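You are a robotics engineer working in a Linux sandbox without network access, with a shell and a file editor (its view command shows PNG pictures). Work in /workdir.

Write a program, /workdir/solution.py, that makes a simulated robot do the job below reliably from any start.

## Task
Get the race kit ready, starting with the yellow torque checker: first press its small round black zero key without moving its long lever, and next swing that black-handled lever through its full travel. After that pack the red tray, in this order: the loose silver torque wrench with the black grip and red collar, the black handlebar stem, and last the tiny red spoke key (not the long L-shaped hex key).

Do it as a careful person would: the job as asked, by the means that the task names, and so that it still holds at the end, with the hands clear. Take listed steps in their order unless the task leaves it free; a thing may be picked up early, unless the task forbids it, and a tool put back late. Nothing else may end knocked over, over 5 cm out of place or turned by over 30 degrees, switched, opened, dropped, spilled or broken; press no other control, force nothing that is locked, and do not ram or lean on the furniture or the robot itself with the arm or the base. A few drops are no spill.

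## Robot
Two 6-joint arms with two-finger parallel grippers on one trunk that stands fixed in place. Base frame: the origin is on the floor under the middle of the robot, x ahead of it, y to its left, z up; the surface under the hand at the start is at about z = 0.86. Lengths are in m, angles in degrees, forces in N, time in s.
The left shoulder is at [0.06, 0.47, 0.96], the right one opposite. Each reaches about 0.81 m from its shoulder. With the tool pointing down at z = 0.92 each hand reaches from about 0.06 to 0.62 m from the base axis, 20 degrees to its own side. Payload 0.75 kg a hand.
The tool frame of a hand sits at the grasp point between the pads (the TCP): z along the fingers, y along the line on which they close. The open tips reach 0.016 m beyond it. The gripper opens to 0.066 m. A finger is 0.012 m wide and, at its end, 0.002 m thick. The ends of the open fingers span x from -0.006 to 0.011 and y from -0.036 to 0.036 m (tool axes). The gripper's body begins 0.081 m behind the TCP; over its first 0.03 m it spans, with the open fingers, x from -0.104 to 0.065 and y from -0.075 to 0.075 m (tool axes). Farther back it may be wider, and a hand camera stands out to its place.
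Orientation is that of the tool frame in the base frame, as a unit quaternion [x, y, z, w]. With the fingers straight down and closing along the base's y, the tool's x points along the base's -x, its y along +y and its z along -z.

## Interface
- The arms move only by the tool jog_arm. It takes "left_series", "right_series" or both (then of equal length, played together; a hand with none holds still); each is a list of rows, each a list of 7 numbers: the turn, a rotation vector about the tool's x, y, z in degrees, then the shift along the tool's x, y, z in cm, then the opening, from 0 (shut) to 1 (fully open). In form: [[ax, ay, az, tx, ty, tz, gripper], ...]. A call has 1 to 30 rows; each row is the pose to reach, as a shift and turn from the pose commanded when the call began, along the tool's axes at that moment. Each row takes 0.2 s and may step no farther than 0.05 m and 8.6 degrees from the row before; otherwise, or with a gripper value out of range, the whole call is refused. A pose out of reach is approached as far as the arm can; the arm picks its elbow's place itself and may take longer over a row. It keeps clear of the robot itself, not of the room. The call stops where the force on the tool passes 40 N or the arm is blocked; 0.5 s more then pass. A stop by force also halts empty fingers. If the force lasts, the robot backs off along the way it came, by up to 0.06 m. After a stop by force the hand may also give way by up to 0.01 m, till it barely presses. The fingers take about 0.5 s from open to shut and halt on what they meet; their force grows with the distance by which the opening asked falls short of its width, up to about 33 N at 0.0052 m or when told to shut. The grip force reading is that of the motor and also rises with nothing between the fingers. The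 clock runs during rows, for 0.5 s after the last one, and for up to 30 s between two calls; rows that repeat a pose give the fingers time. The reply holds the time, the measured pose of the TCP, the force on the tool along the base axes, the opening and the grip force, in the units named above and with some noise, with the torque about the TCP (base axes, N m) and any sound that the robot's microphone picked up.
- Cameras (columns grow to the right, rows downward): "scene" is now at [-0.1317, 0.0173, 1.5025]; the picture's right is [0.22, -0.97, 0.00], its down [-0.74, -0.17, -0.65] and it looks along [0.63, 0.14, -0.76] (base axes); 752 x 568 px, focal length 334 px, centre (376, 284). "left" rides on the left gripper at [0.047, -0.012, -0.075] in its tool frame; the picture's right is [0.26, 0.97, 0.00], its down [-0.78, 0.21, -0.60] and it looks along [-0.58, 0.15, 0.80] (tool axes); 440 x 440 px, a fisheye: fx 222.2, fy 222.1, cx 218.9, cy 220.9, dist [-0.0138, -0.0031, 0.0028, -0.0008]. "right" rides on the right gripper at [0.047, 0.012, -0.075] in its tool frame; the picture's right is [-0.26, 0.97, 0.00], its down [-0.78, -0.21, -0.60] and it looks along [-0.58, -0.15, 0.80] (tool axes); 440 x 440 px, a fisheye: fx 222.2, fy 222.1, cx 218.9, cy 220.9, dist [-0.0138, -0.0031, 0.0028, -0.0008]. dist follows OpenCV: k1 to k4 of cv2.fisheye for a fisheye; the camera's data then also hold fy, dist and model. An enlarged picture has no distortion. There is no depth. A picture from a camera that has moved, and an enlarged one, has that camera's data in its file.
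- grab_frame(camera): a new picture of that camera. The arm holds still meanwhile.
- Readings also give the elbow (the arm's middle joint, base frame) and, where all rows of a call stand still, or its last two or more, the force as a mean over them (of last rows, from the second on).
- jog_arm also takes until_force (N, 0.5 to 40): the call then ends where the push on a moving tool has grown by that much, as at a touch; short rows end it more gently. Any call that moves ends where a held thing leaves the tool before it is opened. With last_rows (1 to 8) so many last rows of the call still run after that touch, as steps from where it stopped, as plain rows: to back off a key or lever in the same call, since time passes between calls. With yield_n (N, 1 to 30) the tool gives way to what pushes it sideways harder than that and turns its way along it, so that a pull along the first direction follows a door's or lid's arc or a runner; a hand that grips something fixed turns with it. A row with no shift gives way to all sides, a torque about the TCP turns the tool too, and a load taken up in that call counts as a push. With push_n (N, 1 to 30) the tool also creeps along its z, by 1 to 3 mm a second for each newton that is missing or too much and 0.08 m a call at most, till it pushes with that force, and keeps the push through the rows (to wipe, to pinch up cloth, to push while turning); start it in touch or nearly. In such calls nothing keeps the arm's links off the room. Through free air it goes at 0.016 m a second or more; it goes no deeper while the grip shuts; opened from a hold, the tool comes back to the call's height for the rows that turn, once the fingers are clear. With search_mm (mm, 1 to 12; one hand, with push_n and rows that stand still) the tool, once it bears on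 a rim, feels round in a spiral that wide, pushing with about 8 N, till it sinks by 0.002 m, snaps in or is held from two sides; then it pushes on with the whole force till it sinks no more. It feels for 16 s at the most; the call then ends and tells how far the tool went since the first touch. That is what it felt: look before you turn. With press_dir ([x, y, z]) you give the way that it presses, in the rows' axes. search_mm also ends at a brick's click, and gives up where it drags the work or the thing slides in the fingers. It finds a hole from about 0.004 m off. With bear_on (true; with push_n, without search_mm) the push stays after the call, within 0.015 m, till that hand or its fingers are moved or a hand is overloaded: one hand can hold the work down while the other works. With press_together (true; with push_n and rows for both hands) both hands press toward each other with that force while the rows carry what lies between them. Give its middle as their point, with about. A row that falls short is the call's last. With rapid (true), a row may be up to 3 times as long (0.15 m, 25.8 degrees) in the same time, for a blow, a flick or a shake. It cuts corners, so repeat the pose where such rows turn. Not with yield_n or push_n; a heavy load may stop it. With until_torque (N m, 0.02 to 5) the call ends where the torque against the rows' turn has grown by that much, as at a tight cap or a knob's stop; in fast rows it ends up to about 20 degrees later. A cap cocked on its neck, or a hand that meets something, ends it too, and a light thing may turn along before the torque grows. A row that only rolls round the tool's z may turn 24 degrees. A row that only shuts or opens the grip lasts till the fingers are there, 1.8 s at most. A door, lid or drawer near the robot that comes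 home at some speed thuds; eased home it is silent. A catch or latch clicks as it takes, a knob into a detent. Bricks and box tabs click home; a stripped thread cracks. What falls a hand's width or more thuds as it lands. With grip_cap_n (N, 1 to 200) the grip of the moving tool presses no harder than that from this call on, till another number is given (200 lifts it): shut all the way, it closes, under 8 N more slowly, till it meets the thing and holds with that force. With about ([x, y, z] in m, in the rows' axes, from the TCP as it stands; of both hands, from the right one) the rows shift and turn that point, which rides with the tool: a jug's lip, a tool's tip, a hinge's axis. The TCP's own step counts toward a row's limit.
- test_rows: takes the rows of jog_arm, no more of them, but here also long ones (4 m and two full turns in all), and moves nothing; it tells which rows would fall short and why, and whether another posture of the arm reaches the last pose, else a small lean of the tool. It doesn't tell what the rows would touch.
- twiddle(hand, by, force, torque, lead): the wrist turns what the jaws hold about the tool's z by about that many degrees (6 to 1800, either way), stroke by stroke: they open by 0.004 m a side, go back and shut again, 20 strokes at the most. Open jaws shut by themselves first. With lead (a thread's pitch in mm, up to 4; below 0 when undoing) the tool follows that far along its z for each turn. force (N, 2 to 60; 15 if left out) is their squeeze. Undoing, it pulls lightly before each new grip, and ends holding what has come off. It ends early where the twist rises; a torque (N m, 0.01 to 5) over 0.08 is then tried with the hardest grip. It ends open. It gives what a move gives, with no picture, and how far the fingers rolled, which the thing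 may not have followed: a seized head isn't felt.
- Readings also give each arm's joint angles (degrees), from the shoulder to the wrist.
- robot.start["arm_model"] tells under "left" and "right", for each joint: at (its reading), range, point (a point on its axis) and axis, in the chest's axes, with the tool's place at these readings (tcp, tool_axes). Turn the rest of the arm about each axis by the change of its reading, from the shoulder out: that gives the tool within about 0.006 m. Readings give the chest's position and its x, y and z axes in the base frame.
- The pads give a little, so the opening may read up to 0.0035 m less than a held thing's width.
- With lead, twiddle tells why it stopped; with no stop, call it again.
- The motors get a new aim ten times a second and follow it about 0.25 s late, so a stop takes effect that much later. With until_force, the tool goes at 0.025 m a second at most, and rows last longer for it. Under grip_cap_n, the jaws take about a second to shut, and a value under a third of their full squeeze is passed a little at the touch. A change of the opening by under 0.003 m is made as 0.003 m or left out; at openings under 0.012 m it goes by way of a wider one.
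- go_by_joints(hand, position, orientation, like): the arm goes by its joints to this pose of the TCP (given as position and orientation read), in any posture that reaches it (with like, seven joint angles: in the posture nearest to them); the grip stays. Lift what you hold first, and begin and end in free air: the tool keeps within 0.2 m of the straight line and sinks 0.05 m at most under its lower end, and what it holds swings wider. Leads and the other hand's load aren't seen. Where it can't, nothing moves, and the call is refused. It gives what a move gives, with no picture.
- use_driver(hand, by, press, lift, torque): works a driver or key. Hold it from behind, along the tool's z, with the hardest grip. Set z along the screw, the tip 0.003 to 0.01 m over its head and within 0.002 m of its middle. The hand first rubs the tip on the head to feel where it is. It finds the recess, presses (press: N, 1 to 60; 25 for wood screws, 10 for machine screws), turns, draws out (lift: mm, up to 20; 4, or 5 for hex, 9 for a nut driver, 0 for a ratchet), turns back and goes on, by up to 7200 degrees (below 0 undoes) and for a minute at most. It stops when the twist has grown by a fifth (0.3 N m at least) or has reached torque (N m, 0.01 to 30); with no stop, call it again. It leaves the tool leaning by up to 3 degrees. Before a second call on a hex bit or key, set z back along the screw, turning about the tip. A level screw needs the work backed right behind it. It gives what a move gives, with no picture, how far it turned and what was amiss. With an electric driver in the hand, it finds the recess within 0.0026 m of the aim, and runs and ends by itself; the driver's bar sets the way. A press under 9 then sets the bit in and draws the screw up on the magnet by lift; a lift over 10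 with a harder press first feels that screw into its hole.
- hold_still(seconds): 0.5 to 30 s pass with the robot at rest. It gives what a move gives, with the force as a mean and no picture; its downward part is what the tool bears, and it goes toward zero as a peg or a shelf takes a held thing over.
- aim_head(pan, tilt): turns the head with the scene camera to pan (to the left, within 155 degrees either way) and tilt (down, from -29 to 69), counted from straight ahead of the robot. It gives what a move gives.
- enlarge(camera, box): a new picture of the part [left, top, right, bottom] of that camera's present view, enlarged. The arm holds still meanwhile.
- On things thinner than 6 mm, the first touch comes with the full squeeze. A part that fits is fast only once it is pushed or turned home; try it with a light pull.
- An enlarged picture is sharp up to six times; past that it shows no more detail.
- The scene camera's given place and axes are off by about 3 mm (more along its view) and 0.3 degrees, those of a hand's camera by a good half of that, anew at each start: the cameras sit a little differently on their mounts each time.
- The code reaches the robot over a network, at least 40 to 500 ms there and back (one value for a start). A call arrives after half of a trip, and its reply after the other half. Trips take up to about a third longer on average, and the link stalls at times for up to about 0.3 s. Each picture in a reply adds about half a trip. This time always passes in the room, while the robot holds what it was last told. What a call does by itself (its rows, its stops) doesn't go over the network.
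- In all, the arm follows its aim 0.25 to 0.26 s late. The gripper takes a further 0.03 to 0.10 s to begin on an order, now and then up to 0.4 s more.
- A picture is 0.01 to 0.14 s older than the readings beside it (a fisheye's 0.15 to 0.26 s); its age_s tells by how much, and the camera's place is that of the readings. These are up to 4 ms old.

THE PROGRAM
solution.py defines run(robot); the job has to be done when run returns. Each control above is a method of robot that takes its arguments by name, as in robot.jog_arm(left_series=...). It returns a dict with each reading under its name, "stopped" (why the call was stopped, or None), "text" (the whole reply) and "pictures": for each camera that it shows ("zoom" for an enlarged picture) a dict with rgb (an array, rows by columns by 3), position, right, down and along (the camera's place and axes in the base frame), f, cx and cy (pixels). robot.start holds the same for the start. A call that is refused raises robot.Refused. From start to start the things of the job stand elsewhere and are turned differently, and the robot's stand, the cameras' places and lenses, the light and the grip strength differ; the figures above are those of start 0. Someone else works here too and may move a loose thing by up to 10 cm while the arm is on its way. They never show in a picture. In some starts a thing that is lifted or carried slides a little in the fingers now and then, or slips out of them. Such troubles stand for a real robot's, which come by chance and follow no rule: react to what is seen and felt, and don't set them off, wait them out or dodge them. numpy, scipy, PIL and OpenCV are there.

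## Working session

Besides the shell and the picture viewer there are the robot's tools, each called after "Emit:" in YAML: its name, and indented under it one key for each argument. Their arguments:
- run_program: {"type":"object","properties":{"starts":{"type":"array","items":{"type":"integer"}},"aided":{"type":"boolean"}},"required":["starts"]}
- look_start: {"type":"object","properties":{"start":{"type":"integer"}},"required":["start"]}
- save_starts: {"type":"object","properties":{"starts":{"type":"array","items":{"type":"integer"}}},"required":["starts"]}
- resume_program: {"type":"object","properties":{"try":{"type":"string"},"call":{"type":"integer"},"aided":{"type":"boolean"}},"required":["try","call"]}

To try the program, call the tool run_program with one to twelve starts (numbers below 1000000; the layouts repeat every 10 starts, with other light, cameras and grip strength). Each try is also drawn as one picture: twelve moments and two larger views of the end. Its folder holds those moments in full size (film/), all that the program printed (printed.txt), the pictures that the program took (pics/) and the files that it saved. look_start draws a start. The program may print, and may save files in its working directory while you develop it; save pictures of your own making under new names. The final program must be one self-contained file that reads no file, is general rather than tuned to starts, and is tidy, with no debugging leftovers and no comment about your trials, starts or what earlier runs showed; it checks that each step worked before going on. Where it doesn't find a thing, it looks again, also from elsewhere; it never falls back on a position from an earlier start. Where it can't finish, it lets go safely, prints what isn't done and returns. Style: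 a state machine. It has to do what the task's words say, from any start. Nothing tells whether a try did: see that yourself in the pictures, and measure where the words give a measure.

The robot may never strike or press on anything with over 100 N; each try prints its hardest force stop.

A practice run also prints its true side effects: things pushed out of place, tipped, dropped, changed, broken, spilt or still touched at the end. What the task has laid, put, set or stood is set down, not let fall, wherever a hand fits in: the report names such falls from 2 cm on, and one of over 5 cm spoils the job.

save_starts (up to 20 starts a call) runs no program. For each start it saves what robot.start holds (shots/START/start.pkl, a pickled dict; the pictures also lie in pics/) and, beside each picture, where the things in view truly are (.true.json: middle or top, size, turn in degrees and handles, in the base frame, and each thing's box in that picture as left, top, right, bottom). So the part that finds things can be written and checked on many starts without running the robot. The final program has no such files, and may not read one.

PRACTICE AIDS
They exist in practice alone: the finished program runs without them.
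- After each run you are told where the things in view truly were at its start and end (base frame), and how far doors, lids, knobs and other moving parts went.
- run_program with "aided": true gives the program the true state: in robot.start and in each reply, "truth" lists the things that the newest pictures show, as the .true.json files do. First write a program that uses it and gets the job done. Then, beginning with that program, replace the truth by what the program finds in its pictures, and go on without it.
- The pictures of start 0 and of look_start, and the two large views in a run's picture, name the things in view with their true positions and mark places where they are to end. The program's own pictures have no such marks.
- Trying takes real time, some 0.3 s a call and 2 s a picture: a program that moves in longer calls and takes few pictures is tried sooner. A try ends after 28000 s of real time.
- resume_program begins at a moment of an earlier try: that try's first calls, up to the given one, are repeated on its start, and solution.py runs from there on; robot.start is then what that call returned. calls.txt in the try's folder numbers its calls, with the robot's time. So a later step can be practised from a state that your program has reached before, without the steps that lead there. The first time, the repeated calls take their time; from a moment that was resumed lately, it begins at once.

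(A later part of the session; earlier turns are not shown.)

```bash
cd /workdir; cat src/10_geometry.py src/20_camera.py
```

```text
from types import SimpleNamespace

import cv2
import numpy as np
from scipy.spatial.transform import Rotation

BENCH = 0.86
HANDS = ("right", "left")
UP = np.array([0.0, 0.0, 1.0])
rad = np.radians


class Trouble(Exception):
    """A step did not work out; the state machine looks again and decides anew."""


# ---------------------------------------------------------------- geometry

def rot(vector):
    return Rotation.from_rotvec(vector).as_matrix()


def rotvec(matrix):
    return Rotation.from_matrix(matrix).as_rotvec()


def about(axis, angle):
    """Rotation matrices about coordinate axis 0, 1 or 2 for any array of angles."""
    angle = np.asarray(angle, float)
    i, j = (axis + 1) % 3, (axis + 2) % 3
    out = np.zeros(angle.shape + (3, 3))
    out[..., axis, axis] = 1
    out[..., i, i] = out[..., j, j] = np.cos(angle)
    out[..., j, i] = np.sin(angle)
    out[..., i, j] = -np.sin(angle)
    return out


def frame(position, axes=np.eye(3)):
    """Homogeneous poses from positions and rotation matrices."""
    position = np.asarray(position, float)
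    shape = np.broadcast_shapes(position.shape[:-1], axes.shape[:-2])
    out = np.zeros(shape + (4, 4))
    out[..., :3, :3], out[..., :3, 3], out[..., 3, 3] = axes, position, 1
    return out


def lying(x, y, yaw, z=BENCH):
    return frame(np.stack(np.broadcast_arrays(x, y, z), -1), about(2, yaw))


def inverse(pose):
    back = np.swapaxes(pose[..., :3, :3], -1, -2)
    return frame(-(back @ pose[..., :3, 3:])[..., 0], back)


def apply(pose, points):
    return np.asarray(points, float) @ np.swapaxes(pose[..., :3, :3], -1, -2) + pose[..., None, :3, 3]


def spot(pose, point):
    return pose[..., :3, :3] @ np.asarray(point, float) + pose[..., :3, 3]


def shifted(pose, shift):
    out = pose.copy()
    out[..., :3, 3] += shift
    return out


def nudged(pose, change):
    """The pose after a shift and a turn about its own origin, both in base axes."""
    return frame(pose[:3, 3] + change[:3], rot(change[3:]) @ pose[:3, :3])


def offset(pose, other):
    """The change that nudges one pose into the other."""
    return np.r_[other[:3, 3] - pose[:3, 3], rotvec(other[:3, :3] @ pose[:3, :3].T)]


def heading(pose):
    return np.arctan2(pose[..., 1, 0], pose[..., 0, 0])


def wrapped(angle, period=2 * np.pi):
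    return (angle + period / 2) % period - period / 2


def pointing_down(yaw, pitch=0.0, roll=0.0):
    """Tool axes with the fingers down. The hand camera trails behind the heading yaw;
    pitch swings the tips ahead and roll swings them to the left."""
    return about(2, yaw) @ about(0, roll) @ about(1, -np.asarray(pitch)) @ np.diag([-1.0, 1.0, -1.0])


def straight(start, end, step=0.03, turn=rad(6)):
    """Evenly spaced poses after start, up to and including end."""
    change = offset(start, end)
    count = int(np.ceil(max(np.linalg.norm(change[:3]) / step, np.linalg.norm(change[3:]) / turn, 1)))
    return [nudged(start, change * (i + 1) / count) for i in range(count)]


class Linkage:
    """Closed-form kinematics of one arm: base, shoulder and elbow joints and a ball wrist."""

    TOOL = about(1, -np.pi / 2) @ np.diag([-1.0, 1.0, -1.0])

    def __init__(self, model, chest):
        shoulder, elbow, wrist = (np.array(model["point"][i]) for i in (1, 3, 5))
        self.shoulder = shoulder + chest
        self.upper = np.linalg.norm(elbow - shoulder)
        self.fore = np.linalg.norm(wrist - elbow)
        self.hand = np.linalg.norm(np.array(model["tcp"]) - wrist)
        self.limits = rad([model["range"][i][1] for i in (4, 5, 6)])

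    def joints(self, pose):
        """Joint angles for tool poses, and how far the arm is from being stretched."""
        wrist = pose[..., :3, 3] - self.hand * pose[..., :3, 2] - self.shoulder
        out, span = np.hypot(wrist[..., 0], wrist[..., 1]), np.linalg.norm(wrist, axis=-1)
        base, dip = np.arctan2(wrist[..., 1], wrist[..., 0]), np.arctan2(-wrist[..., 2], out)
        a, b = self.upper, self.fore
        upper = dip - np.arccos(np.clip((a * a + span * span - b * b) / (2 * a * span), -1, 1))
        fore = dip + np.arccos(np.clip((b * b + span * span - a * a) / (2 * b * span), -1, 1))
        w = about(1, -fore) @ about(2, -base) @ pose[..., :3, :3] @ self.TOOL.T
        angles = np.stack([base, upper, fore, np.arctan2(w[..., 1, 0], -w[..., 2, 0]),
                           np.arccos(np.clip(w[..., 0, 0], -1, 1)), np.arctan2(w[..., 0, 1], w[..., 0, 2])], -1)
        return angles, a + b - span

    def chain(self, angles):
        """The tool pose for joint angles, with a point on each joint's axis and that axis."""
        base = about(2, angles[..., 0])
        upper, fore = base @ about(1, angles[..., 1]), base @ about(1, angles[..., 2])
        rolled = fore @ about(0, angles[..., 3])
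        axes = rolled @ about(1, angles[..., 4]) @ about(0, angles[..., 5]) @ self.TOOL
        elbow = self.shoulder + self.upper * upper[..., 0]
        wrist = elbow + self.fore * fore[..., 0]
        shoulder = np.broadcast_to(self.shoulder, elbow.shape)
        return (frame(wrist + self.hand * axes[..., 2], axes),
                np.stack([shoulder, shoulder, elbow, wrist, wrist, wrist], -2),
                np.stack([base[..., 2], base[..., 1], base[..., 1], fore[..., 0], rolled[..., 1], axes[..., 2]], -2))

    def spare(self, pose):
        """How far tool poses are from full stretch; negative where a joint comes near its limit."""
        angles, spare = self.joints(pose)
        wrist = np.abs(angles[..., 3:])
        free = ((wrist < self.limits - rad([95, 3, 12])).all(-1) & (wrist[..., 1] > rad(20))
                & (spare < 0.40) & (np.abs(angles[..., 0]) < rad(100)))
        return np.where(free, spare, -1.0)

    def within_reach(self, pose, spare=0.003):
        """Tool poses drawn in towards the shoulder, at their height, as far as the reach demands."""
        wrist = pose[..., :3, 3] - self.hand * pose[..., :3, 2] - self.shoulder
        most = np.sqrt((self.upper + self.fore - spare) ** 2 - wrist[..., 2] ** 2)
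        excess = np.maximum(1 - most / np.hypot(wrist[..., 0], wrist[..., 1]), 0)
        return shifted(pose, -excess[..., None] * wrist * [1, 1, 0])

    def arc(self, start, end, rise=0.0):
        """Close-set poses between two tool poses that keep the joints within range, arched by rise."""
        (first, spare_first), (last, spare_last) = self.joints(start), self.joints(end)
        share = np.linspace(0, 1, 161)
        path = self.chain(first + share[:, None] * (last - first))[0]
        arch = np.minimum(1, 5 * np.minimum(share, 1 - share))
        path[:, 2, 3] = start[2, 3] + share * (end[2, 3] - start[2, 3]) + rise * arch
        return self.within_reach(path, np.minimum(spare_first + share * (spare_last - spare_first) + 0.03 * arch, 0.035))


def paced(path, step, turn=rad(6)):
    """Rows picked from a close-set path, with a gentle start and end."""
    moves = np.linalg.norm(np.diff(path[:, :3, 3], axis=0), axis=1)
    turns = np.linalg.norm(rotvec(path[1:, :3, :3] @ np.swapaxes(path[:-1, :3, :3], 1, 2)), axis=1)
    effort = np.r_[0, np.cumsum(np.maximum(moves / step, turns / turn))]
    count = int(np.ceil(effort[-1]))
    marks = (np.arange(count) + 0.5) * effort[-1] / max(count, 1)
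    return list(path[np.searchsorted(effort, marks)]) + [path[-1]]


# ---------------------------------------------------------------- pictures and the bench map

GRID_ORIGIN = np.array([0.12, -0.62])
GRID_SIZE = (700, 1240)
CELL = 0.001


class Camera:
    """A picture together with the lens and the pose it was taken from."""

    def __init__(self, picture):
        self.rgb = picture["rgb"]
        u, _, vt = np.linalg.svd(np.array([picture["right"], picture["down"], picture["along"]], float).T)
        self.pose = frame(picture["position"], u @ vt)
        self.focal = np.array([picture["f"], picture.get("fy", picture["f"])])
        self.centre = np.array([picture["cx"], picture["cy"]])
        self.fisheye = picture["dist"] if picture.get("model") == "fisheye" else None

    @property
    def eye(self):
        return self.pose[:3, 3]

    def project(self, points):
        local = (np.asarray(points, float) - self.eye) @ self.pose[:3, :3]
        if self.fisheye is None:
            scale = 1 / np.maximum(local[..., 2], 1e-6)
        else:
            aside = np.maximum(np.hypot(local[..., 0], local[..., 1]), 1e-9)
            angle = np.arctan2(aside, local[..., 2])
            scale = angle * np.polyval(np.r_[self.fisheye[::-1], 1], angle * angle) / aside
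        return local[..., :2] * scale[..., None] * self.focal + self.centre

    def sample(self, layers, points):
        """The values of picture-sized layers where a grid of points appears."""
        pixels = np.clip(self.project(points), -9, 9999).astype(np.float32)
        return [cv2.remap(layer, pixels, None, cv2.INTER_LINEAR) for layer in layers]


def grid_points(rows=slice(None), columns=slice(None)):
    x, y = (GRID_ORIGIN[k] + CELL * np.arange(GRID_SIZE[k])[part] for k, part in enumerate((rows, columns)))
    return np.stack(np.broadcast_arrays(x[:, None], y[None, :], BENCH), -1)


def blur(layer, sigma):
    return cv2.GaussianBlur(layer, (0, 0), sigma)


def square(size):
    return np.ones((size, size), np.uint8)


def tints(rgb):
    """Log ratios of red to green and of green to blue, and log brightness."""
    level = np.log(blur(rgb.astype(np.float32), 0.8) + 6)
    return level[..., 0] - level[..., 1], level[..., 1] - level[..., 2], level.mean(-1)


def flat_layers(rgb):
    """Log brightness of a picture and its masks of bare wood and of cloth."""
    warm, yellow, light = tints(rgb)
    wood = (warm > 0.17) & (warm < 0.56) & (yellow > 0.22) & (yellow < 0.78)
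    lit = wood & (light > 3.9)
    wood &= light > (np.median(light[lit]) if lit.any() else 4.6) - 0.75
    cloth = (warm < -0.2) & (yellow < -0.2) & (light > 3.6)
    masks = [cv2.erode(cv2.morphologyEx(m.astype(np.uint8), cv2.MORPH_CLOSE, square(3)), square(3))
             for m in (wood, cloth)]
    return [np.log(rgb.astype(np.float32) @ np.float32([0.35, 0.45, 0.2]) + 6)] + [m.astype(np.float32) for m in masks]


def grain(light, masks):
    """The fine texture inside each mask at unit contrast, and how far it can be trusted."""
    texture, trust = np.zeros_like(light), np.zeros_like(light)
    for mask in masks:
        mask = cv2.erode(mask.astype(np.uint8), square(3)).astype(np.float32)
        if mask.sum() < 200:
            continue

        def mean(layer, sigma):
            return blur(layer * mask, sigma) / (blur(mask, sigma) + 1e-4)

        fine = mean(light, 1.3) - mean(light, 5)
        fine -= mean(fine, 5)
        contrast = np.sqrt(mean(np.minimum(fine * fine, 0.04 ** 2), 12) + 0.003 ** 2)
        weight = np.clip((blur(mask, 2.5) - 0.55) / 0.35, 0, 1) * mask
        texture += 2.5 * np.tanh(fine / contrast / 2.5) * weight
        trust += weight
    return texture, trust


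def drift(points, eye, pivot):
    """How many cells the bench points seen by a camera move per unit nudge of it about a pivot."""
    rays = points - eye
    flat = np.zeros(points.shape[:-1] + (2, 3))
    flat[..., 0, 0] = flat[..., 1, 1] = 1
    flat[..., 2] = -rays[..., :2] / rays[..., 2:]
    return np.concatenate([flat, np.cross((points - pivot)[..., None, :], flat)], -1) / CELL


class GrainMap:
    """The grain of the bench top as the head camera sees it. Matching a hand camera's picture
    against it tells where that hand truly is, in the same frame as the things on the bench."""

    PATCH = 32

    def __init__(self, cameras):
        self.points = grid_points()
        layers = [flat_layers(camera.rgb) for camera in cameras]
        cloth = sum(c.sample(each[2:], self.points)[0] for c, each in zip(cameras, layers)) > 0.5
        self.cloth = cv2.dilate(cloth.astype(np.uint8), square(7)) > 0
        self.points[..., 2] += 0.002 * self.cloth
        self.bare = self.cloth.copy()
        self.texture, self.trust = np.zeros((2,) + GRID_SIZE, np.float32)
        for camera, each in zip(cameras, layers):
            light, wood, cloth = camera.sample(each, self.points)
            texture, trust = grain(light, [wood > 0.95, cloth > 0.95])
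            self.bare |= wood > 0.5
            better = trust > self.trust + 0.05
            self.texture[better], self.trust[better] = texture[better], trust[better]

    def locate(self, camera, tool, free, spread):
        """Refine a guess of the tool pose that a hand camera rides on, given the guess's standard
        deviations. Returns the pose and the information matrix of the match, or None."""
        mount, guess = inverse(tool) @ camera.pose, tool
        light, wood, cloth = flat_layers(camera.rgb)
        layers = [light, wood * free, cloth * free]
        half = int(min(0.3, 0.1 + camera.eye[2] - BENCH) / CELL)
        middle = ((camera.eye[:2] - GRID_ORIGIN) / CELL).astype(int)
        window = tuple(slice(max(m - half, 0), min(m + half, size)) for m, size in zip(middle, GRID_SIZE))
        points, known, known_trust = self.points[window], self.texture[window], self.trust[window]

        def seen_from(pose):
            camera.pose = pose @ mount
            light, wood, cloth = camera.sample(layers, points)
            sharp = ((points - camera.eye) ** 2).sum(-1) / (camera.eye[2] - BENCH) / camera.focal[0] < 0.0028
            return grain(light, [(wood > 0.95) & sharp, (cloth > 0.95) & sharp])

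        for share, reach, draws in ((1.0, 45, 60000), (0.3, 12, 3000)) if spread[3] > rad(1) else ((1.0, 15, 6000),):
            change = self._search(*seen_from(tool), window, camera.eye, tool[:3, 3], spread * share, reach, draws)
            if change is None:
                return None
            tool = nudged(tool, change)
        for _ in range(6):
            texture, trust = seen_from(tool)
            used = (trust > 0.8) & (known_trust > 0.8)
            used[::2] = used[:, ::2] = False
            if used.sum() < 1000:
                return None
            down, across = np.gradient((texture + known) / 2)
            flow = drift(points[used], camera.eye, tool[:3, 3])
            slopes = down[used, None] * flow[:, 0] + across[used, None] * flow[:, 1]
            misfit = (texture - known)[used]
            likeness = blur(texture * known, 8) / (np.sqrt(blur(texture ** 2, 8) * blur(known ** 2, 8)) + 1e-3)
            weighted = slopes * (np.clip(likeness[used], 0.05, 1) ** 2 / (1 + misfit ** 2) / 10)[:, None]
            information = weighted.T @ slopes
            tool = nudged(tool, 1.3 * np.linalg.solve(information + np.diag(1 / spread ** 2),
                                                      weighted.T @ misfit - offset(guess, tool) / spread ** 2))
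        if np.corrcoef(texture[used], known[used])[0, 1] < 0.55:
            return None
        return tool, information

    def _search(self, texture, trust, window, eye, pivot, spread, reach, draws):
        """The nudge that best suits the correlation surfaces of all patches at once."""
        size, known, points = self.PATCH, np.pad(self.texture, reach), self.points[window]
        surfaces, middles = [], []
        for i in range(0, texture.shape[0] - size, size):
            for j in range(0, texture.shape[1] - size, size):
                patch = np.s_[i:i + size, j:j + size]
                if trust[patch].mean() > 0.25:
                    around = known[window[0].start + i:, window[1].start + j:][:size + 2 * reach, :size + 2 * reach]
                    surfaces.append(np.pad(cv2.matchTemplate(around, texture[patch], cv2.TM_CCORR), 1))
                    middles.append(np.tensordot(trust[patch], points[patch], 2) / trust[patch].sum())
        if len(surfaces) < 4:
            return None
        flow = drift(np.array(middles), eye, pivot).reshape(-1, 6).astype(np.float32)
        broad = np.array([cv2.dilate(s, np.ones((3, 5), np.uint8)) for s in surfaces])
        width = 2 * reach + 3
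        first = np.arange(len(surfaces)) * width * width

        def score(changes, stack):
            cells = np.clip((changes.astype(np.float32) @ flow.T + reach + 1.5).astype(np.int32), 0, width - 1)
            return (stack.ravel()[first + cells[:, 0::2] * width + cells[:, 1::2]].sum(1)
                    - 30 * ((changes / spread) ** 2).sum(1))

        random = np.random.default_rng(0)
        changes = random.standard_normal((draws, 6)) * spread
        changes = changes[np.argsort(-score(changes, broad))[:150]]
        stride = np.linalg.cholesky(np.linalg.inv(flow.T @ flow / len(surfaces) / 9 + np.diag(1 / spread ** 2)))
        for k, scale in enumerate((1, 1, 0.7, 0.7, 0.5, 0.5, 0.3, 0.3, 0.2)):
            tries = changes[:, None] + scale * random.standard_normal((len(changes), 30, 6)) @ stride.T
            tries[:, 0] = changes
            scores = score(tries.reshape(-1, 6), broad if k < 3 else np.array(surfaces)).reshape(-1, 30)
            changes = tries[np.arange(len(changes)), scores.argmax(1)]
        return changes[scores.max(1).argmax()]
```

```bash
cd /workdir; cat src/30_things.py
```

```text
# ---------------------------------------------------------------- the things and how they are found

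RED, BLACK, STEEL, YELLOW, ANY = range(5)


class Part:
    """A convex piece of a thing: a box, or a rod along its own z."""

    def __init__(self, colour, pose, half, is_rod):
        self.colour, self.pose, self.half, self.is_rod = colour, pose, np.array(half), is_rod
        if is_rod:
            ring = np.linspace(0, 2 * np.pi, 20, endpoint=False)
            unit = [(np.cos(a), np.sin(a), z) for z in (-1, 1) for a in ring]
        else:
            unit = [(x, y, z) for z in (-1, 1) for x in (-1, 1) for y in (-1, 1)]
        self.corners = apply(pose, np.array(unit) * self.half)

    def distance(self, points):
        """Signed distance of points given in the thing's frame."""
        local = np.abs((points - self.pose[:3, 3]) @ self.pose[:3, :3])
        beyond = local - self.half
        if self.is_rod:
            beyond = np.stack([np.hypot(local[..., 0], local[..., 1]) - self.half[0], beyond[..., 2]], -1)
        return np.linalg.norm(np.maximum(beyond, 0), axis=-1) + np.minimum(beyond.max(-1), 0)

    def outline(self):
        """A sparse set of points on the surface, for clearance checks."""
        low, high = np.split(self.corners, 2)
        every = max(len(low) // 8, 1)
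        shares = np.linspace(0, 1, int(np.ceil(self.half[2] / 0.015)) + 1)
        return np.vstack([(low + share * (high - low))[::every] for share in shares])


def box(colour, low, high):
    """Sizes of parts are given in mm."""
    low, high = np.array(low) / 1000, np.array(high) / 1000
    return Part(colour, frame((low + high) / 2), (high - low) / 2, False)


def rod(colour, start, end, radius):
    start, end = np.array(start) / 1000, np.array(end) / 1000
    length = np.linalg.norm(end - start)
    axes = Rotation.align_vectors([end - start], [UP])[0].as_matrix()
    return Part(colour, frame((start + end) / 2, axes), (radius / 1000, radius / 1000, length / 2), True)


class Shape:
    """The parts of a thing in its own frame, whose origin lies on what the thing rests on."""

    def __init__(self, name, parts):
        self.name, self.parts = name, parts
        self.colours = {part.colour for part in parts} - {ANY}
        self.corners = np.vstack([part.corners for part in parts])
        self.outline = np.vstack([part.outline() for part in parts])
        self.middle = (self.corners.min(0) + self.corners.max(0)) / 2
        self.radius = np.linalg.norm((self.corners - self.middle)[:, :2], axis=1).max()


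ZERO_KEY = Shape("zero key", [rod(BLACK, (-55, -38, 60), (-55, -38, 70), 10.5)])
CHECKER = Shape("torque checker", [
    box(BLACK, (-115, -80, 0), (35, 80, 8)), box(YELLOW, (-94, -60, 8), (20, 60, 59)),
    box(ANY, (-79, -14, 59), (-50, 55, 60)), rod(ANY, (0, 0, 60), (0, 0, 94), 13.5),
    rod(ANY, (-55, -38, 59), (-55, -38, 61), 15)])
LEVER = Shape("lever", [rod(STEEL, (0, -13, 85), (0, -150, 85), 7.5), rod(BLACK, (0, -150, 85), (0, -250, 85), 12)])
CHECKER_AT_REST = Shape("torque checker", CHECKER.parts + ZERO_KEY.parts + LEVER.parts)
TRAY = Shape("red tray", [
    box(RED, (-150, -110, 0), (150, 110, 4)),
    box(RED, (-150, -110, 0), (150, -106, 50)), box(RED, (-150, 106, 0), (150, 110, 50)),
    box(RED, (-150, -110, 0), (-146, 110, 50)), box(RED, (146, -110, 0), (150, 110, 50))])
WRENCH = Shape("torque wrench", [
    rod(BLACK, (-129, 0, 12.5), (-40, 0, 12.5), 12.5), rod(RED, (-40, 0, 12.5), (-22, 0, 12.5), 11),
    rod(STEEL, (-22, 0, 12.5), (100, 0, 12.5), 7.5), rod(STEEL, (113.5, 0, 0), (113.5, 0, 23), 15.5)])
STEM = Shape("stem", [
    rod(BLACK, (-56.5, 0, 0), (-56.5, 0, 40), 18), rod(BLACK, (-45, 0, 20), (45, 0, 20), 16),
    rod(BLACK, (52, -22, 20), (52, 22, 20), 20)])
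SPOKE_KEY = Shape("spoke key", [rod(RED, (0, 0, 0), (0, 0, 12), 19)])


FINGER_TIP = 0.017
FINGER_MIDDLE = 0.002
FULL_GAP = 0.066
CAMERA_SEAT = np.array([0.047, 0.0, -0.075])


class Gripper:
    """The hand's convex pieces in the tool frame, for a given gap between the fingers."""

    def __init__(self, gap):
        half = gap * 500
        pieces = []
        for side in (1, -1):
            tip, wide, root = ([(2 + sx * x, side * (half + y), z) for sx, y in ((1, a), (1, b), (-1, b), (-1, a))]
                               for x, a, b, z in ((8, 0, 2, 17), (29, 6, 27, -50), (22, 7, 28, -74)))
            pieces += [(tip, wide, 12), (wide, root, 3)]
        for (x0, x1), (y0, y1), (z0, z1) in (((-20, 23), (-77, 77), (-72, -100)), ((-38, 32), (-77, 77), (-95, -108)),
                                             ((23, 66), (-25, 25), (-70, -97)), ((-105, -35), (-25, 25), (-98, -140)),
                                             ((-30, 30), (-30, 30), (-108, -220))):
            ends = [[(x0, y, z0), (x1, y, z0), (x1, y, z1), (x0, y, z1)] for y in (y0, y1)]
            pieces.append((*ends, 14 if z0 == -72 else 4))
        self.parts = [SimpleNamespace(colour=ANY, corners=np.array(a + b) / 1000) for a, b, _ in pieces]
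        self.clouds = [np.linspace(a, b, count).reshape(-1, 3) / 1000 for a, b, count in pieces]
        backs = [(cloud[1::4] + cloud[2::4]) / 2 for cloud in self.clouds[:4]]
        self.outline = np.vstack(self.clouds + backs)

    def leaves_free(self, camera, tool):
        """Mask of the part of its own camera's picture that the hand does not cover."""
        covered = np.zeros(camera.rgb.shape[:2], np.uint8)
        for cloud in self.clouds[:5]:
            rings = apply(tool, cloud).reshape(-1, 4, 3)
            points = np.linspace(rings, np.roll(rings, 1, axis=1), 5).reshape(-1, 3)
            for piece in np.array_split(points[np.argsort(points @ tool[:3, 1])], 3 if cloud is self.clouds[4] else 1):
                cv2.fillConvexPoly(covered, cv2.convexHull(camera.project(piece).astype(np.int32)), 1)
        rows, columns = np.indices(covered.shape)
        inside = np.hypot(columns - camera.centre[0], rows - camera.centre[1]) < camera.focal[0] * 1.02
        return (inside & (cv2.dilate(covered, square(9)) == 0)).astype(np.float32)


def colour_layers(rgb):
    """For each colour, +1 where a pixel shows it and -1 where it does not."""
    def above(value, level, width):
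        return np.clip((value - level) / width + 0.5, 0, 1)

    warm, yellow, light = tints(rgb)
    wood = (warm > 0.2) & (warm < 0.5) & (yellow > 0.28) & (yellow < 0.7) & (light > 3.9)
    light = light - (np.median(light[wood]) if wood.mean() > 0.03 else 4.6)
    red = above(warm - 0.5 * np.maximum(yellow - 0.4, 0), 0.85, 0.3) * above(light, -1.1, 0.3)
    plain = above(-np.maximum(np.abs(warm - 0.05), 0.8 * np.abs(yellow - 0.06)), -0.2, 0.1)
    dark = above(-light, 0.7, 0.3) * above(-warm, -0.6, 0.2)
    gold = above(yellow, 0.9, 0.3) * (1 - red)
    black = np.maximum(dark, 0.5 * plain)
    steel = np.maximum(plain * (1 - 0.5 * dark), 0.5 * dark)
    return 2 * np.stack([red, black, steel, gold], -1).astype(np.float32) - 1


class Sight:
    """What is seen from one eye: one picture, or several enlargements."""

    def __init__(self, cameras, free=None):
        self.cameras, self.eye = cameras, cameras[0].eye
        self.colours = [colour_layers(camera.rgb) for camera in cameras]
        self.free = [np.ones(c.rgb.shape[:2], np.float32) if free is None else free for c in cameras]

    def sample(self, layers, points):
        """One layer per camera merged at a grid of points, and the mask of the points in view."""
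        merged, seen = 0, np.zeros(points.shape[:2], bool)
        for camera, layer, free in zip(self.cameras, layers, self.free):
            values, inside = camera.sample([layer, free], points)
            new = (inside > 0.99) & ~seen
            merged, seen = merged + values * (new[..., None] if values.ndim == 3 else new), seen | new
        return merged, seen


class View:
    """A sight laid out on a level plane, with what other known things hide or account for blanked."""

    def __init__(self, sight, middle, half, cell, others):
        self.eye, self.cell = sight.eye, cell
        self.origin = np.array(middle) - np.r_[np.broadcast_to(half, 2), 0]
        x, y = (np.arange(0, 2 * h, cell) for h in np.broadcast_to(half, 2))
        self.points = self.origin + np.stack(np.broadcast_arrays(x[:, None], y[None, :], 0.0), -1)
        colours, self.open = sight.sample(sight.colours, self.points)
        self.gains = [np.ascontiguousarray(colours[..., k]) for k in range(4)]
        for shape, pose in others:
            for part in shape.parts:
                corners = apply(pose, part.corners)
                like = self.mask(corners, 0.0015)
                for gain in self.gains if part.colour == ANY else [self.gains[part.colour]]:
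                    gain[like] = np.minimum(gain[like], 0)
                if corners[:, 2].max() > middle[2] + 0.002:
                    corners[:, 2] = np.maximum(corners[:, 2], middle[2])
                    self.open &= ~self.mask(corners, 0.001)
        for gain in self.gains:
            gain[~self.open] = 0

    def cells(self, points):
        """Where points appear, as columns and rows in sixteenths of a cell."""
        rays = points - self.eye
        flat = self.eye[:2] + rays[:, :2] * ((self.origin[2] - self.eye[2]) / np.minimum(rays[:, 2:], -0.01))
        return np.round((flat - self.origin[:2])[:, ::-1] / self.cell * 16).astype(np.int32)

    def mask(self, corners, grow=0.0):
        out = np.zeros(self.open.shape, np.uint8)
        cv2.fillConvexPoly(out, cv2.convexHull(self.cells(corners)), 1, shift=4)
        return cv2.dilate(out, square(2 * int(round(grow / self.cell)) + 1)) > 0

    def paint(self, shape, pose):
        """The thing's colours as they would appear, counted from 1."""
        out = np.zeros(self.open.shape, np.uint8)
        cells = self.cells(apply(pose, shape.corners))
        ends = np.cumsum([len(part.corners) for part in shape.parts])
        for part, end in zip(shape.parts, ends):
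            cv2.fillConvexPoly(out, cv2.convexHull(cells[end - len(part.corners):end]), part.colour + 1, shift=4)
        return out

    def gain(self, shape, pose):
        painted = self.paint(shape, pose)
        return sum(float(self.gains[c][painted == c + 1].sum()) for c in shape.colours)

    def quality(self, shape, pose):
        """How well the thing's colours fill its outline and end there (1 at best), and the share in view."""
        painted = self.paint(shape, pose)
        fills, spills = [], []
        for colour in shape.colours:
            inside, gain = painted == colour + 1, self.gains[colour]
            rim = cv2.dilate(inside.astype(np.uint8), square(2 * int(0.007 / self.cell) + 1)) > 0
            rim &= cv2.dilate(painted, square(2 * int(0.002 / self.cell) + 1)) == 0
            if (inside & self.open).sum() * self.cell ** 2 > 0.00006:
                fills.append((gain[inside & self.open].mean() + 1) / 2)
                spills.append((gain[rim] > 0.3).mean() if rim.any() else 0)
        if not fills:
            return 0.0, 0.0
        return (np.mean(fills) + min(fills)) / 2 - np.mean(spills), self.open[painted > 0].mean()


def climb(score, count, step=4.0, least=0.3):
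    """Pattern search for the best of count values, starting from zeros."""
    units = np.eye(count)
    moves = [s * u for u in units for s in (1, -1)]
    pairs = [s * units[i] + t * units[j] for i in range(count) for j in range(i) for s in (0.7, -0.7) for t in (0.7, -0.7)]
    values = np.zeros(count)
    best = score(values)
    while step >= least:
        for choices in (moves, pairs):
            before = best
            for move in choices:
                while (trial := score(values + step * move)) > best:
                    values, best = values + step * move, trial
            if best > before:
                break
        else:
            step /= 2
    return values


def fit(shape, pose, sights, others, freedom=(0, 1, 5), pivot=None, step=4.0):
    """Adjust a thing's pose to what is seen. freedom names the shifts (0 to 2) and turns (3 to 5)
    allowed, along the axes of pivot. Returns the pose, its quality and the share of the thing in view."""
    middle = spot(pose, shape.middle)
    pivot = frame(middle) if pivot is None else pivot
    cell = float(np.clip(shape.radius / 110, 0.0004, 0.0012))
    views = [View(sight, middle, 1.15 * shape.radius + 0.03, cell, others) for sight in sights]
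    units = np.eye(6)[list(freedom)] * np.r_[[0.001] * 3, [0.0015 / shape.radius] * 3]
    relative = inverse(pivot) @ pose

    def placed(values):
        change = values @ units
        return pivot @ frame(change[:3], rot(change[3:])) @ relative

    def score(values):
        trial = placed(values)
        return sum(view.gain(shape, trial) for view in views) - 1e-6 / cell ** 2 * (values ** 2).sum() / 4

    pose = placed(climb(score, len(freedom), step))
    quality, share = np.array([view.quality(shape, pose) for view in views]).T
    return pose, quality @ share / (share.sum() + 1e-9), share.max()


def find(shape, sight, others, low, high, floor=BENCH):
    """The best match of a thing lying within a rectangle of the bench: pose, quality and share in view."""
    cell = float(np.clip(shape.radius / 25, 0.002, 0.006))
    middle = np.r_[(np.array(low) + high) / 2, floor + shape.middle[2]]
    half = (np.array(high) - low) / 2
    view = View(sight, middle, half + shape.radius, cell, others)
    stencil = View(sight, middle, cell * np.ceil((shape.radius + 0.04) / cell), cell, [])
    anchor = (int(round((middle[0] - stencil.origin[0]) / cell)),) * 2
    best, best_yaw = np.full(view.open.shape, -np.inf, np.float32), np.zeros(view.open.shape)
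    for yaw in np.linspace(0, 2 * np.pi, 60, endpoint=False) if len(shape.parts) > 1 else [0.0]:
        turned = about(2, yaw)
        painted = stencil.paint(shape, frame(middle - turned @ shape.middle, turned))
        rim = (cv2.dilate(painted, square(7)) > 0) & (cv2.dilate(painted, square(3)) == 0)
        score = 0
        for colour in shape.colours:
            inside = painted == colour + 1
            near = rim & (cv2.dilate(inside.astype(np.uint8), square(7)) > 0)
            kernel = inside / max(inside.sum(), 1) - 0.5 * near / max(near.sum(), 1)
            score = score + cv2.filter2D(view.gains[colour], -1, kernel.astype(np.float32), anchor=anchor)
        best_yaw[score > best] = yaw
        best = np.maximum(best, score)
    best[(np.abs(view.points[..., :2] - middle[:2]) > half).any(-1)] = -np.inf
    results = []
    for _ in range(3):
        at = np.unravel_index(best.argmax(), best.shape)
        for yaw in (best_yaw[at], best_yaw[at] + np.pi) if shape is STEM else (best_yaw[at],):
            turned = about(2, yaw)
            results.append(fit(shape, frame(view.points[at] - turned @ shape.middle, turned), [sight], others))
        if merit(max(results, key=merit)) > 0.8:
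            break
        best[np.linalg.norm(view.points - view.points[at], axis=-1) < 0.04] = -np.inf
    return max(results, key=merit)


def merit(match):
    """The quality of a match, lowered where little of the thing is in view."""
    _, quality, share = match
    return quality * min(1.0, share / 0.45)
```

```bash
cd /workdir; cat src/40_plan.py src/50_arm.py
```

```text
# ---------------------------------------------------------------- planning

HOVER = 0.075
TRAY_FLOOR = 0.004
TIP_GAP = 0.0025


class Item(SimpleNamespace):
    """How a thing is handled: where along it (holds) and how high the pads take it, its width there,
    the jaw openings for taking and leaving it, how deep a bite is wanted and needed, and which
    headings and rolls of the hand suit it."""


ITEMS = [
    Item(shape=WRENCH, holds=(0.0, 0.01, -0.01, 0.02), height=0.0125, width=0.015, openings=(0.046, 0.034),
         release=0.034, bite=(0.008, 0.004), yaws=(0, 180), rolls=(0, 4, -4, 8, -8, 12, -12), roll_scale=10),
    Item(shape=STEM, holds=(0.0, 0.008, -0.008), height=0.020, width=0.032, openings=(0.058, 0.048),
         release=0.050, bite=(0.011, 0.005), yaws=(0, 180), rolls=range(-25, 26, 5), roll_scale=16),
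    Item(shape=SPOKE_KEY, holds=(0.0,), height=0.009, width=0.038, openings=(0.060, 0.050),
         release=0.052, bite=(0.005, 0.001), yaws=range(0, 360, 15), rolls=(0, 3, -3), roll_scale=3),
]


def cells_of(points):
    cells = np.round((points[..., :2] - GRID_ORIGIN) / CELL).astype(int)
    return np.clip(cells[..., 0], 0, GRID_SIZE[0] - 1), np.clip(cells[..., 1], 0, GRID_SIZE[1] - 1)


def over_tray(tray, points, margin=0.0):
    local = (points - tray[:3, 3]) @ tray[:3, :3]
    return (np.abs(local[..., :2]) < TRAY.parts[0].half[:2] - margin).all(-1)


class Space:
    """How much room there is around the known things, what lies underneath, and where the bench is bare."""

    STEP = 0.0025
    FAR = 0.045
    CORNER = np.r_[GRID_ORIGIN, BENCH]

    def __init__(self, things, grain_map, eye):
        self.things, self.tray = things, dict(things).get(TRAY)
        self.room = np.full(np.round(np.r_[np.array(GRID_SIZE) * CELL, 0.17] / self.STEP).astype(int), self.FAR, np.float16)
        for shape, pose in things:
            for part in shape.parts[shape is TRAY:]:
                self._carve(part, pose)
        self.floors = np.where(grain_map.cloth, BENCH + 0.003, BENCH)
        if self.tray is not None:
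            self.floors[over_tray(self.tray, grain_map.points)] = BENCH + TRAY_FLOOR
        self.grain_map, self.eye = grain_map, eye

    def _carve(self, part, pose):
        corners = (apply(pose, part.corners) - self.CORNER) / self.STEP
        low = np.clip(corners.min(0) - self.FAR / self.STEP, 0, self.room.shape).astype(int)
        high = np.clip(corners.max(0) + self.FAR / self.STEP + 1, 0, self.room.shape).astype(int)
        block = tuple(slice(a, b) for a, b in zip(low, high))
        points = np.moveaxis(np.mgrid[block], 0, -1) * self.STEP + self.CORNER
        self.room[block] = np.minimum(self.room[block], part.distance((points - pose[:3, 3]) @ pose[:3, :3]))

    def clearance(self, points):
        cells = np.clip(((points - self.CORNER) / self.STEP + 0.5).astype(np.int32), 0, np.array(self.room.shape) - 1)
        return self.room[cells[..., 0], cells[..., 1], cells[..., 2]].astype(float)

    def floor(self, points):
        return self.floors[cells_of(points)]

    def swept(self, poses, outline, ways):
        """The least clearance of an outline carried from each pose along its way out."""
        points = apply(poses, outline)
        return np.min([self.clearance(points + share * ways[..., None, :]).min(-1) for share in (0, 0.2, 0.45, 0.7, 1)], 0)

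    def elbow_room(self, shapes):
        """Distance over the bench to anything that is not bare, counting the given things as gone."""
        bare = self.grain_map.bare.astype(np.uint8)
        for shape, pose in shapes:
            for part in shape.parts:
                rays = apply(pose, part.corners) - self.eye
                flat = self.eye + rays * (BENCH - self.eye[2]) / rays[:, 2:]
                hull = cv2.convexHull(np.stack(cells_of(flat)[::-1], -1).astype(np.int32))
                cv2.fillConvexPoly(bare, hull, 1)
                cv2.polylines(bare, [hull], True, 1, 14)
        bare = cv2.morphologyEx(bare, cv2.MORPH_CLOSE, square(9))
        front = np.argmax(bare[:, 320:920].mean(1) > 0.4)
        bare[:front + 30] = 0
        return cv2.distanceTransform(bare, cv2.DIST_L2, 3) * CELL


def shortfall(value, wanted, scale, least):
    """The cost of having less of something than wanted; infinite below the least that will do."""
    return np.where(value < least, np.inf, (np.maximum(wanted - value, 0) / scale) ** 2)


def stretch_cost(spare):
    return shortfall(spare, 0.04, 0.02, 0.005)


def tightness_cost(clearance):
    return shortfall(clearance, 0.013, 0.004, 0.001)


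def combinations(*choices):
    return [grid.ravel() for grid in np.meshgrid(*(np.array(list(c), float) for c in choices), indexing="ij")]


def grasps(item, pose, arm, space):
    """The ways for one arm to take a thing: tool poses, ways out, jaw openings and costs."""
    yaw, pitch, roll, hold, opening, slant = combinations(
        item.yaws, range(-40, 46, 5), item.rolls, item.holds, item.openings, (0, 1))
    axes = pose[:3, :3] @ pointing_down(rad(yaw), rad(pitch), rad(roll))
    point = apply(pose, np.stack(np.broadcast_arrays(hold, 0, item.height), -1))
    floor = np.maximum(*(space.floor(point + side * axes[..., 1] * opening[:, None] / 2) for side in (1, -1)))
    floor = np.maximum(floor, space.floor(point))
    dip = 0.007 * np.abs(axes[:, 2, 0]) + (opening / 2 + 0.002) * np.abs(axes[:, 2, 1])
    bite = np.minimum((point[:, 2] - dip - floor - TIP_GAP) / -axes[:, 2, 2], FINGER_TIP)
    tools = frame(point - FINGER_MIDDLE * axes[..., 0] + (bite - FINGER_TIP)[:, None] * axes[..., 2], axes)
    ways = HOVER * np.where(slant[:, None] > 0, axes[..., 2] / axes[:, 2:, 2], UP)
    spare = np.minimum(arm.linkage.spare(tools), arm.linkage.spare(shifted(tools, ways)) + 0.004)
    cost = ((pitch / 25) ** 2 + 0.2 * (pitch < 0) + (roll / item.roll_scale) ** 2 + (hold / 0.014) ** 2
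            + 1.5 * (opening < item.openings[0]) + 0.7 * slant + stretch_cost(spare)
            + shortfall(bite, item.bite[0], 0.003, item.bite[1]))
    for gap in item.openings:
        some = np.isfinite(cost) & (opening == gap)
        if some.any():
            room = np.minimum(space.swept(tools[some], Gripper(gap).outline, ways[some]),
                              space.swept(pose, item.shape.outline, ways[some]) + 0.008)
            cost[some] += tightness_cost(room)
    order = np.argsort(cost)[:min(np.isfinite(cost).sum(), 900)]
    return SimpleNamespace(tools=tools[order], ways=ways[order], openings=opening[order], costs=cost[order])


def tray_spots(item, space, later):
    """Poses of a thing on the tray's floor and their costs. With things still to come, the corner
    that the far arm can reach is left free."""
    turns = (0, 3, -3, 180, 183, 177) if item.shape is WRENCH else range(0, 360, 15)
    step = 0.008 if item.shape is WRENCH else 0.016
    x, y, yaw = combinations(np.arange(-8, 9) * step, np.arange(-11, 12) * step, turns)
    poses = space.tray @ lying(x, y, rad(yaw), TRAY_FLOOR)
    poses = poses[over_tray(space.tray, apply(poses, item.shape.outline), 0.006).all(-1)]
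    room = space.swept(poses, item.shape.outline, HOVER * UP)
    cost = shortfall(room, 0.024, 0.007, 0.004)
    if later:
        distance = np.linalg.norm(poses[:, :2, 3] - [0.06, -0.47 * np.sign(space.tray[1, 3])], axis=1)
        cost += (distance.max() - distance) / 0.08
    return poses[np.isfinite(cost)], cost[np.isfinite(cost)]


def bench_spots(item, pose, space, taker):
    """Poses on the bare bench where a thing can be left for the other arm, and their costs."""
    x, y, yaw = combinations(np.arange(0.22, 0.56, 0.015), np.arange(-0.24, 0.25, 0.015), range(0, 360, 15))
    poses = lying(x, y, rad(yaw))
    points = apply(poses, item.shape.outline)
    room = space.elbow_room([(item.shape, pose)])[cells_of(points)].min(-1)
    keep = room > 0.004
    poses, points, room = poses[keep], points[keep], room[keep]
    floors = space.floor(points)
    poses[:, 2, 3] = floors.mean(-1)
    cost = shortfall(room, 0.02, 0.012, 0) + 0.5 * (floors.mean(-1) > BENCH + 0.001)
    if item.shape is SPOKE_KEY:
        cost += 2 * (np.ptp(floors, axis=-1) > 0)
    yaw, pitch = combinations(item.yaws[:2] if len(item.yaws) == 2 else (0,), range(0, 36, 7))
    tools = poses[:, None] @ frame([0, 0, item.height + 0.008], pointing_down(rad(yaw), rad(pitch)))
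    onward = (pitch / 25) ** 2 + stretch_cost(taker.linkage.spare(shifted(tools, HOVER * UP)))
    chosen = tools[np.arange(len(poses)), onward.argmin(1)]
    cost += onward.min(1) + tightness_cost(space.swept(chosen, Gripper(item.openings[0]).outline, HOVER * UP))
    return poses[np.isfinite(cost)], cost[np.isfinite(cost)]


def best_setting(item, arm, grips, grip_costs, spots, spot_costs, space):
    """The cheapest pairing of a grip (tool pose in the thing's frame) with a spot: cost and both indices."""
    linkage, best = arm.linkage, (np.inf, 0, 0)
    if not len(grips) or not len(spots):
        return best
    wrists = apply(spots, grips[:, :3, 3] - linkage.hand * grips[:, :3, 2]) + HOVER * UP - linkage.shoulder
    bound = (spot_costs[:, None] + grip_costs
             + stretch_cost(linkage.upper + linkage.fore - np.linalg.norm(wrists, axis=-1))).ravel()
    order = np.argsort(bound)[:min(np.isfinite(bound).sum(), 12000)]
    outline = Gripper(item.release).outline
    for batch in np.array_split(order, max(len(order) // 400, 1)):
        if not len(batch) or bound[batch[0]] >= best[0]:
            break
        spot_index, grip_index = np.divmod(batch, len(grips))
        tools = spots[spot_index] @ grips[grip_index]
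        usable = (linkage.spare(tools) > 0) & (linkage.spare(shifted(tools, HOVER * UP)) > 0)
        cost = np.where(usable, bound[batch], np.inf) + tightness_cost(space.swept(tools, outline, HOVER * UP) - 0.003)
        k = cost.argmin()
        best = min(best, (cost[k], grip_index[k], spot_index[k]))
    return best


def plan_move(item, pose, arms, space, later, relay_cost=3.0):
    """The cheapest way to bring a thing to the tray, or to a spot from where the other arm can."""
    in_tray, plans = tray_spots(item, space, later), []
    options = {arm: grasps(item, pose, arm, space) for arm in arms}

    def consider(arm, spots, extra, relay):
        each = options[arm]
        cost, grip, place = best_setting(item, arm, inverse(pose) @ each.tools, each.costs, *spots, space)
        if np.isfinite(cost):
            plans.append(SimpleNamespace(cost=cost + extra, arm=arm, relay=relay, tool=each.tools[grip], lies=pose,
                                         way=each.ways[grip], opening=each.openings[grip], goal=spots[0][place],
                                         spots=spots))

    for arm in arms:
        consider(arm, in_tray, 0.0, False)
    taker = max(arms, key=lambda arm: arm.side * space.tray[1, 3])
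    giver = next(arm for arm in arms if arm is not taker)
    if len(in_tray[0]) and min([plan.cost for plan in plans], default=np.inf) > relay_cost + in_tray[1].min():
        consider(giver, bench_spots(item, pose, space, taker), relay_cost + in_tray[1].min(), True)
    return min(plans, key=lambda plan: plan.cost, default=None)


def route(linkage, start, end, outline, space):
    """The lowest arc between two tool poses on which an outline keeps clear, even where the arm sags."""
    choices = []
    for rise in (0.0, 0.015, 0.03, 0.045, 0.06, 0.08, 0.11):
        path = linkage.arc(start, end, rise)
        points = apply(path[::2], outline)
        away = np.minimum(*(np.linalg.norm(points - points[k], axis=-1).max(-1) for k in (0, -1)))
        points[..., 2] -= np.minimum(away / 3, 0.015)[:, None]
        room = np.minimum(space.clearance(points), points[..., 2] - BENCH - 0.03).min(-1)
        lack = np.max(np.minimum(0.016, min(room[0], room[-1]) - 0.003 + away / 4) - room)
        choices.append((max(lack, 0), rise, path))
        if lack <= 0:
            break
    return min(choices, key=lambda choice: choice[:2])[2]


# ---------------------------------------------------------------- arms

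class Calibration:
    """Kalman estimate of what parts an arm's readings from the truth: joint offsets, the place of
    the map and the seat of the hand camera."""

    PRIOR = np.r_[rad([1, 1, 1, 2, 2, 4]), [0.005] * 3, rad([0.4] * 3), 0.0012, 0.0012, 0.0015, rad([0.25] * 3)]
    SCATTER = np.r_[[0.0007] * 3, rad([0.2] * 3)]

    def __init__(self, linkage):
        self.linkage = linkage
        self.state = np.zeros(18)
        self.covariance = np.diag(self.PRIOR ** 2)
        self.views = 0

    def _effects(self, read):
        """How each unknown nudges the pose of the tool, as the hand camera would tell it."""
        _, points, axes = self.linkage.chain(self.linkage.joints(read)[0])
        tcp, tool, none = read[:3, 3], read[:3, :3], np.zeros((3, 3))
        return np.block([[np.cross(axes, tcp - points).T, np.eye(3), np.cross(np.eye(3), tcp - [0.4, 0, BENCH]).T,
                          tool, np.cross(tool.T, -tool @ CAMERA_SEAT).T],
                         [axes.T, none, np.eye(3), none, tool]])

    def true(self, read):
        return nudged(read, self._effects(read)[:, :12] @ self.state[:12])

    def read(self, true):
        """The reading at which the tool truly has this pose."""
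        read = true
        for _ in range(3):
            read = nudged(read, offset(self.true(read), true))
        return read

    def place(self, camera, read, free, grain_map):
        """Give a hand camera's picture its true pose, and learn from it. Tells whether it matched."""
        effects, mount = self._effects(read), inverse(read) @ camera.pose
        expected = effects @ self.covariance @ effects.T + np.diag(self.SCATTER ** 2)
        guess = nudged(read, effects @ self.state)
        camera.pose = guess @ mount
        found = grain_map.locate(camera, guess, free, np.sqrt(np.diag(expected)) * (2.5 if self.views else 1.0))
        if found:
            tool, information = found
            surprise = offset(guess, tool)
            weight = np.linalg.inv(expected + np.linalg.inv(information + 1e-3 * np.eye(6)))
            if surprise @ weight @ surprise < 60:
                gain = self.covariance @ effects.T @ weight
                self.state = self.state + gain @ surprise
                self.covariance = self.covariance - gain @ effects @ self.covariance
                self.views += 1
                camera.pose = tool @ mount
                return True
        camera.pose = guess @ mount
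        return False


class Arm:
    """One arm, moved in true poses."""

    def __init__(self, robot, hand):
        self.robot, self.hand, self.reply = robot, hand, robot.start
        self.linkage = Linkage(robot.start["arm_model"][hand], np.array(robot.start["chest position"]))
        self.calibration = Calibration(self.linkage)
        self.side = 1 if hand == "left" else -1
        self.command = self.read
        self.opening = 1.0

    @property
    def read(self):
        axes = Rotation.from_quat(self.reply[self.hand + "_orientation"]).as_matrix()
        return frame(self.reply[self.hand + "_position"], axes)

    @property
    def pose(self):
        return self.calibration.true(self.read)

    @property
    def gap(self):
        return self.reply[self.hand + "_finger_gap"]

    @property
    def force(self):
        return np.array(self.reply[self.hand + "_ft_force"])

    def play(self, commands, **options):
        """Run through commanded poses. Tells whether the last one was reached without a stop."""
        for first in range(0, len(commands), 30):
            part, back = commands[first:first + 30], inverse(self.command)
            rows = [[*np.degrees(rotvec(step[:3, :3])), *(100 * step[:3, 3]), self.opening]
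                    for step in (back @ pose for pose in part)]
            self.reply = self.robot.jog_arm(**{self.hand + "_series": np.round(rows, 4).tolist()}, **options)
            self.command = part[-1]
            lag = offset(self.read, self.command)
            if (self.reply["stopped"] or any("out of reach" in key for key in self.reply)
                    or np.linalg.norm(lag[:3]) > 0.07 or np.linalg.norm(lag[3:]) > rad(12)):
                self.command = self.read
                return False
        return True

    def swing(self, goal):
        """Travel through free air to a pose."""
        return self.play(self.linkage.swing(self.command, self.calibration.read(goal)))

    def slide(self, goal, step=0.012, **options):
        """Go straight to a pose."""
        return self.play(straight(self.command, self.calibration.read(goal), step, rad(4)), **options)

    def push(self, change, step=0.006, **options):
        """Nudge the command, whatever the arm has made of it so far."""
        return self.play(straight(self.command, nudged(self.command, change), step, rad(4)), **options)

    def grip(self, opening, **options):
        self.opening = float(np.clip(opening, 0, 1))
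        return self.play([self.command] * 3, **options)

    def rest(self, seconds=0.5):
        self.reply = self.robot.hold_still(seconds=seconds)

    def look(self, grain_map):
        """A picture of the hand camera with its true pose, and the mask of what the gripper leaves free."""
        self.rest()
        camera = Camera(self.robot.grab_frame(camera=self.hand)["pictures"][self.hand])
        free = beside_fingers(self.hand, self.opening)
        self.calibration.place(camera, self.read, free, grain_map)
        return camera, free
```

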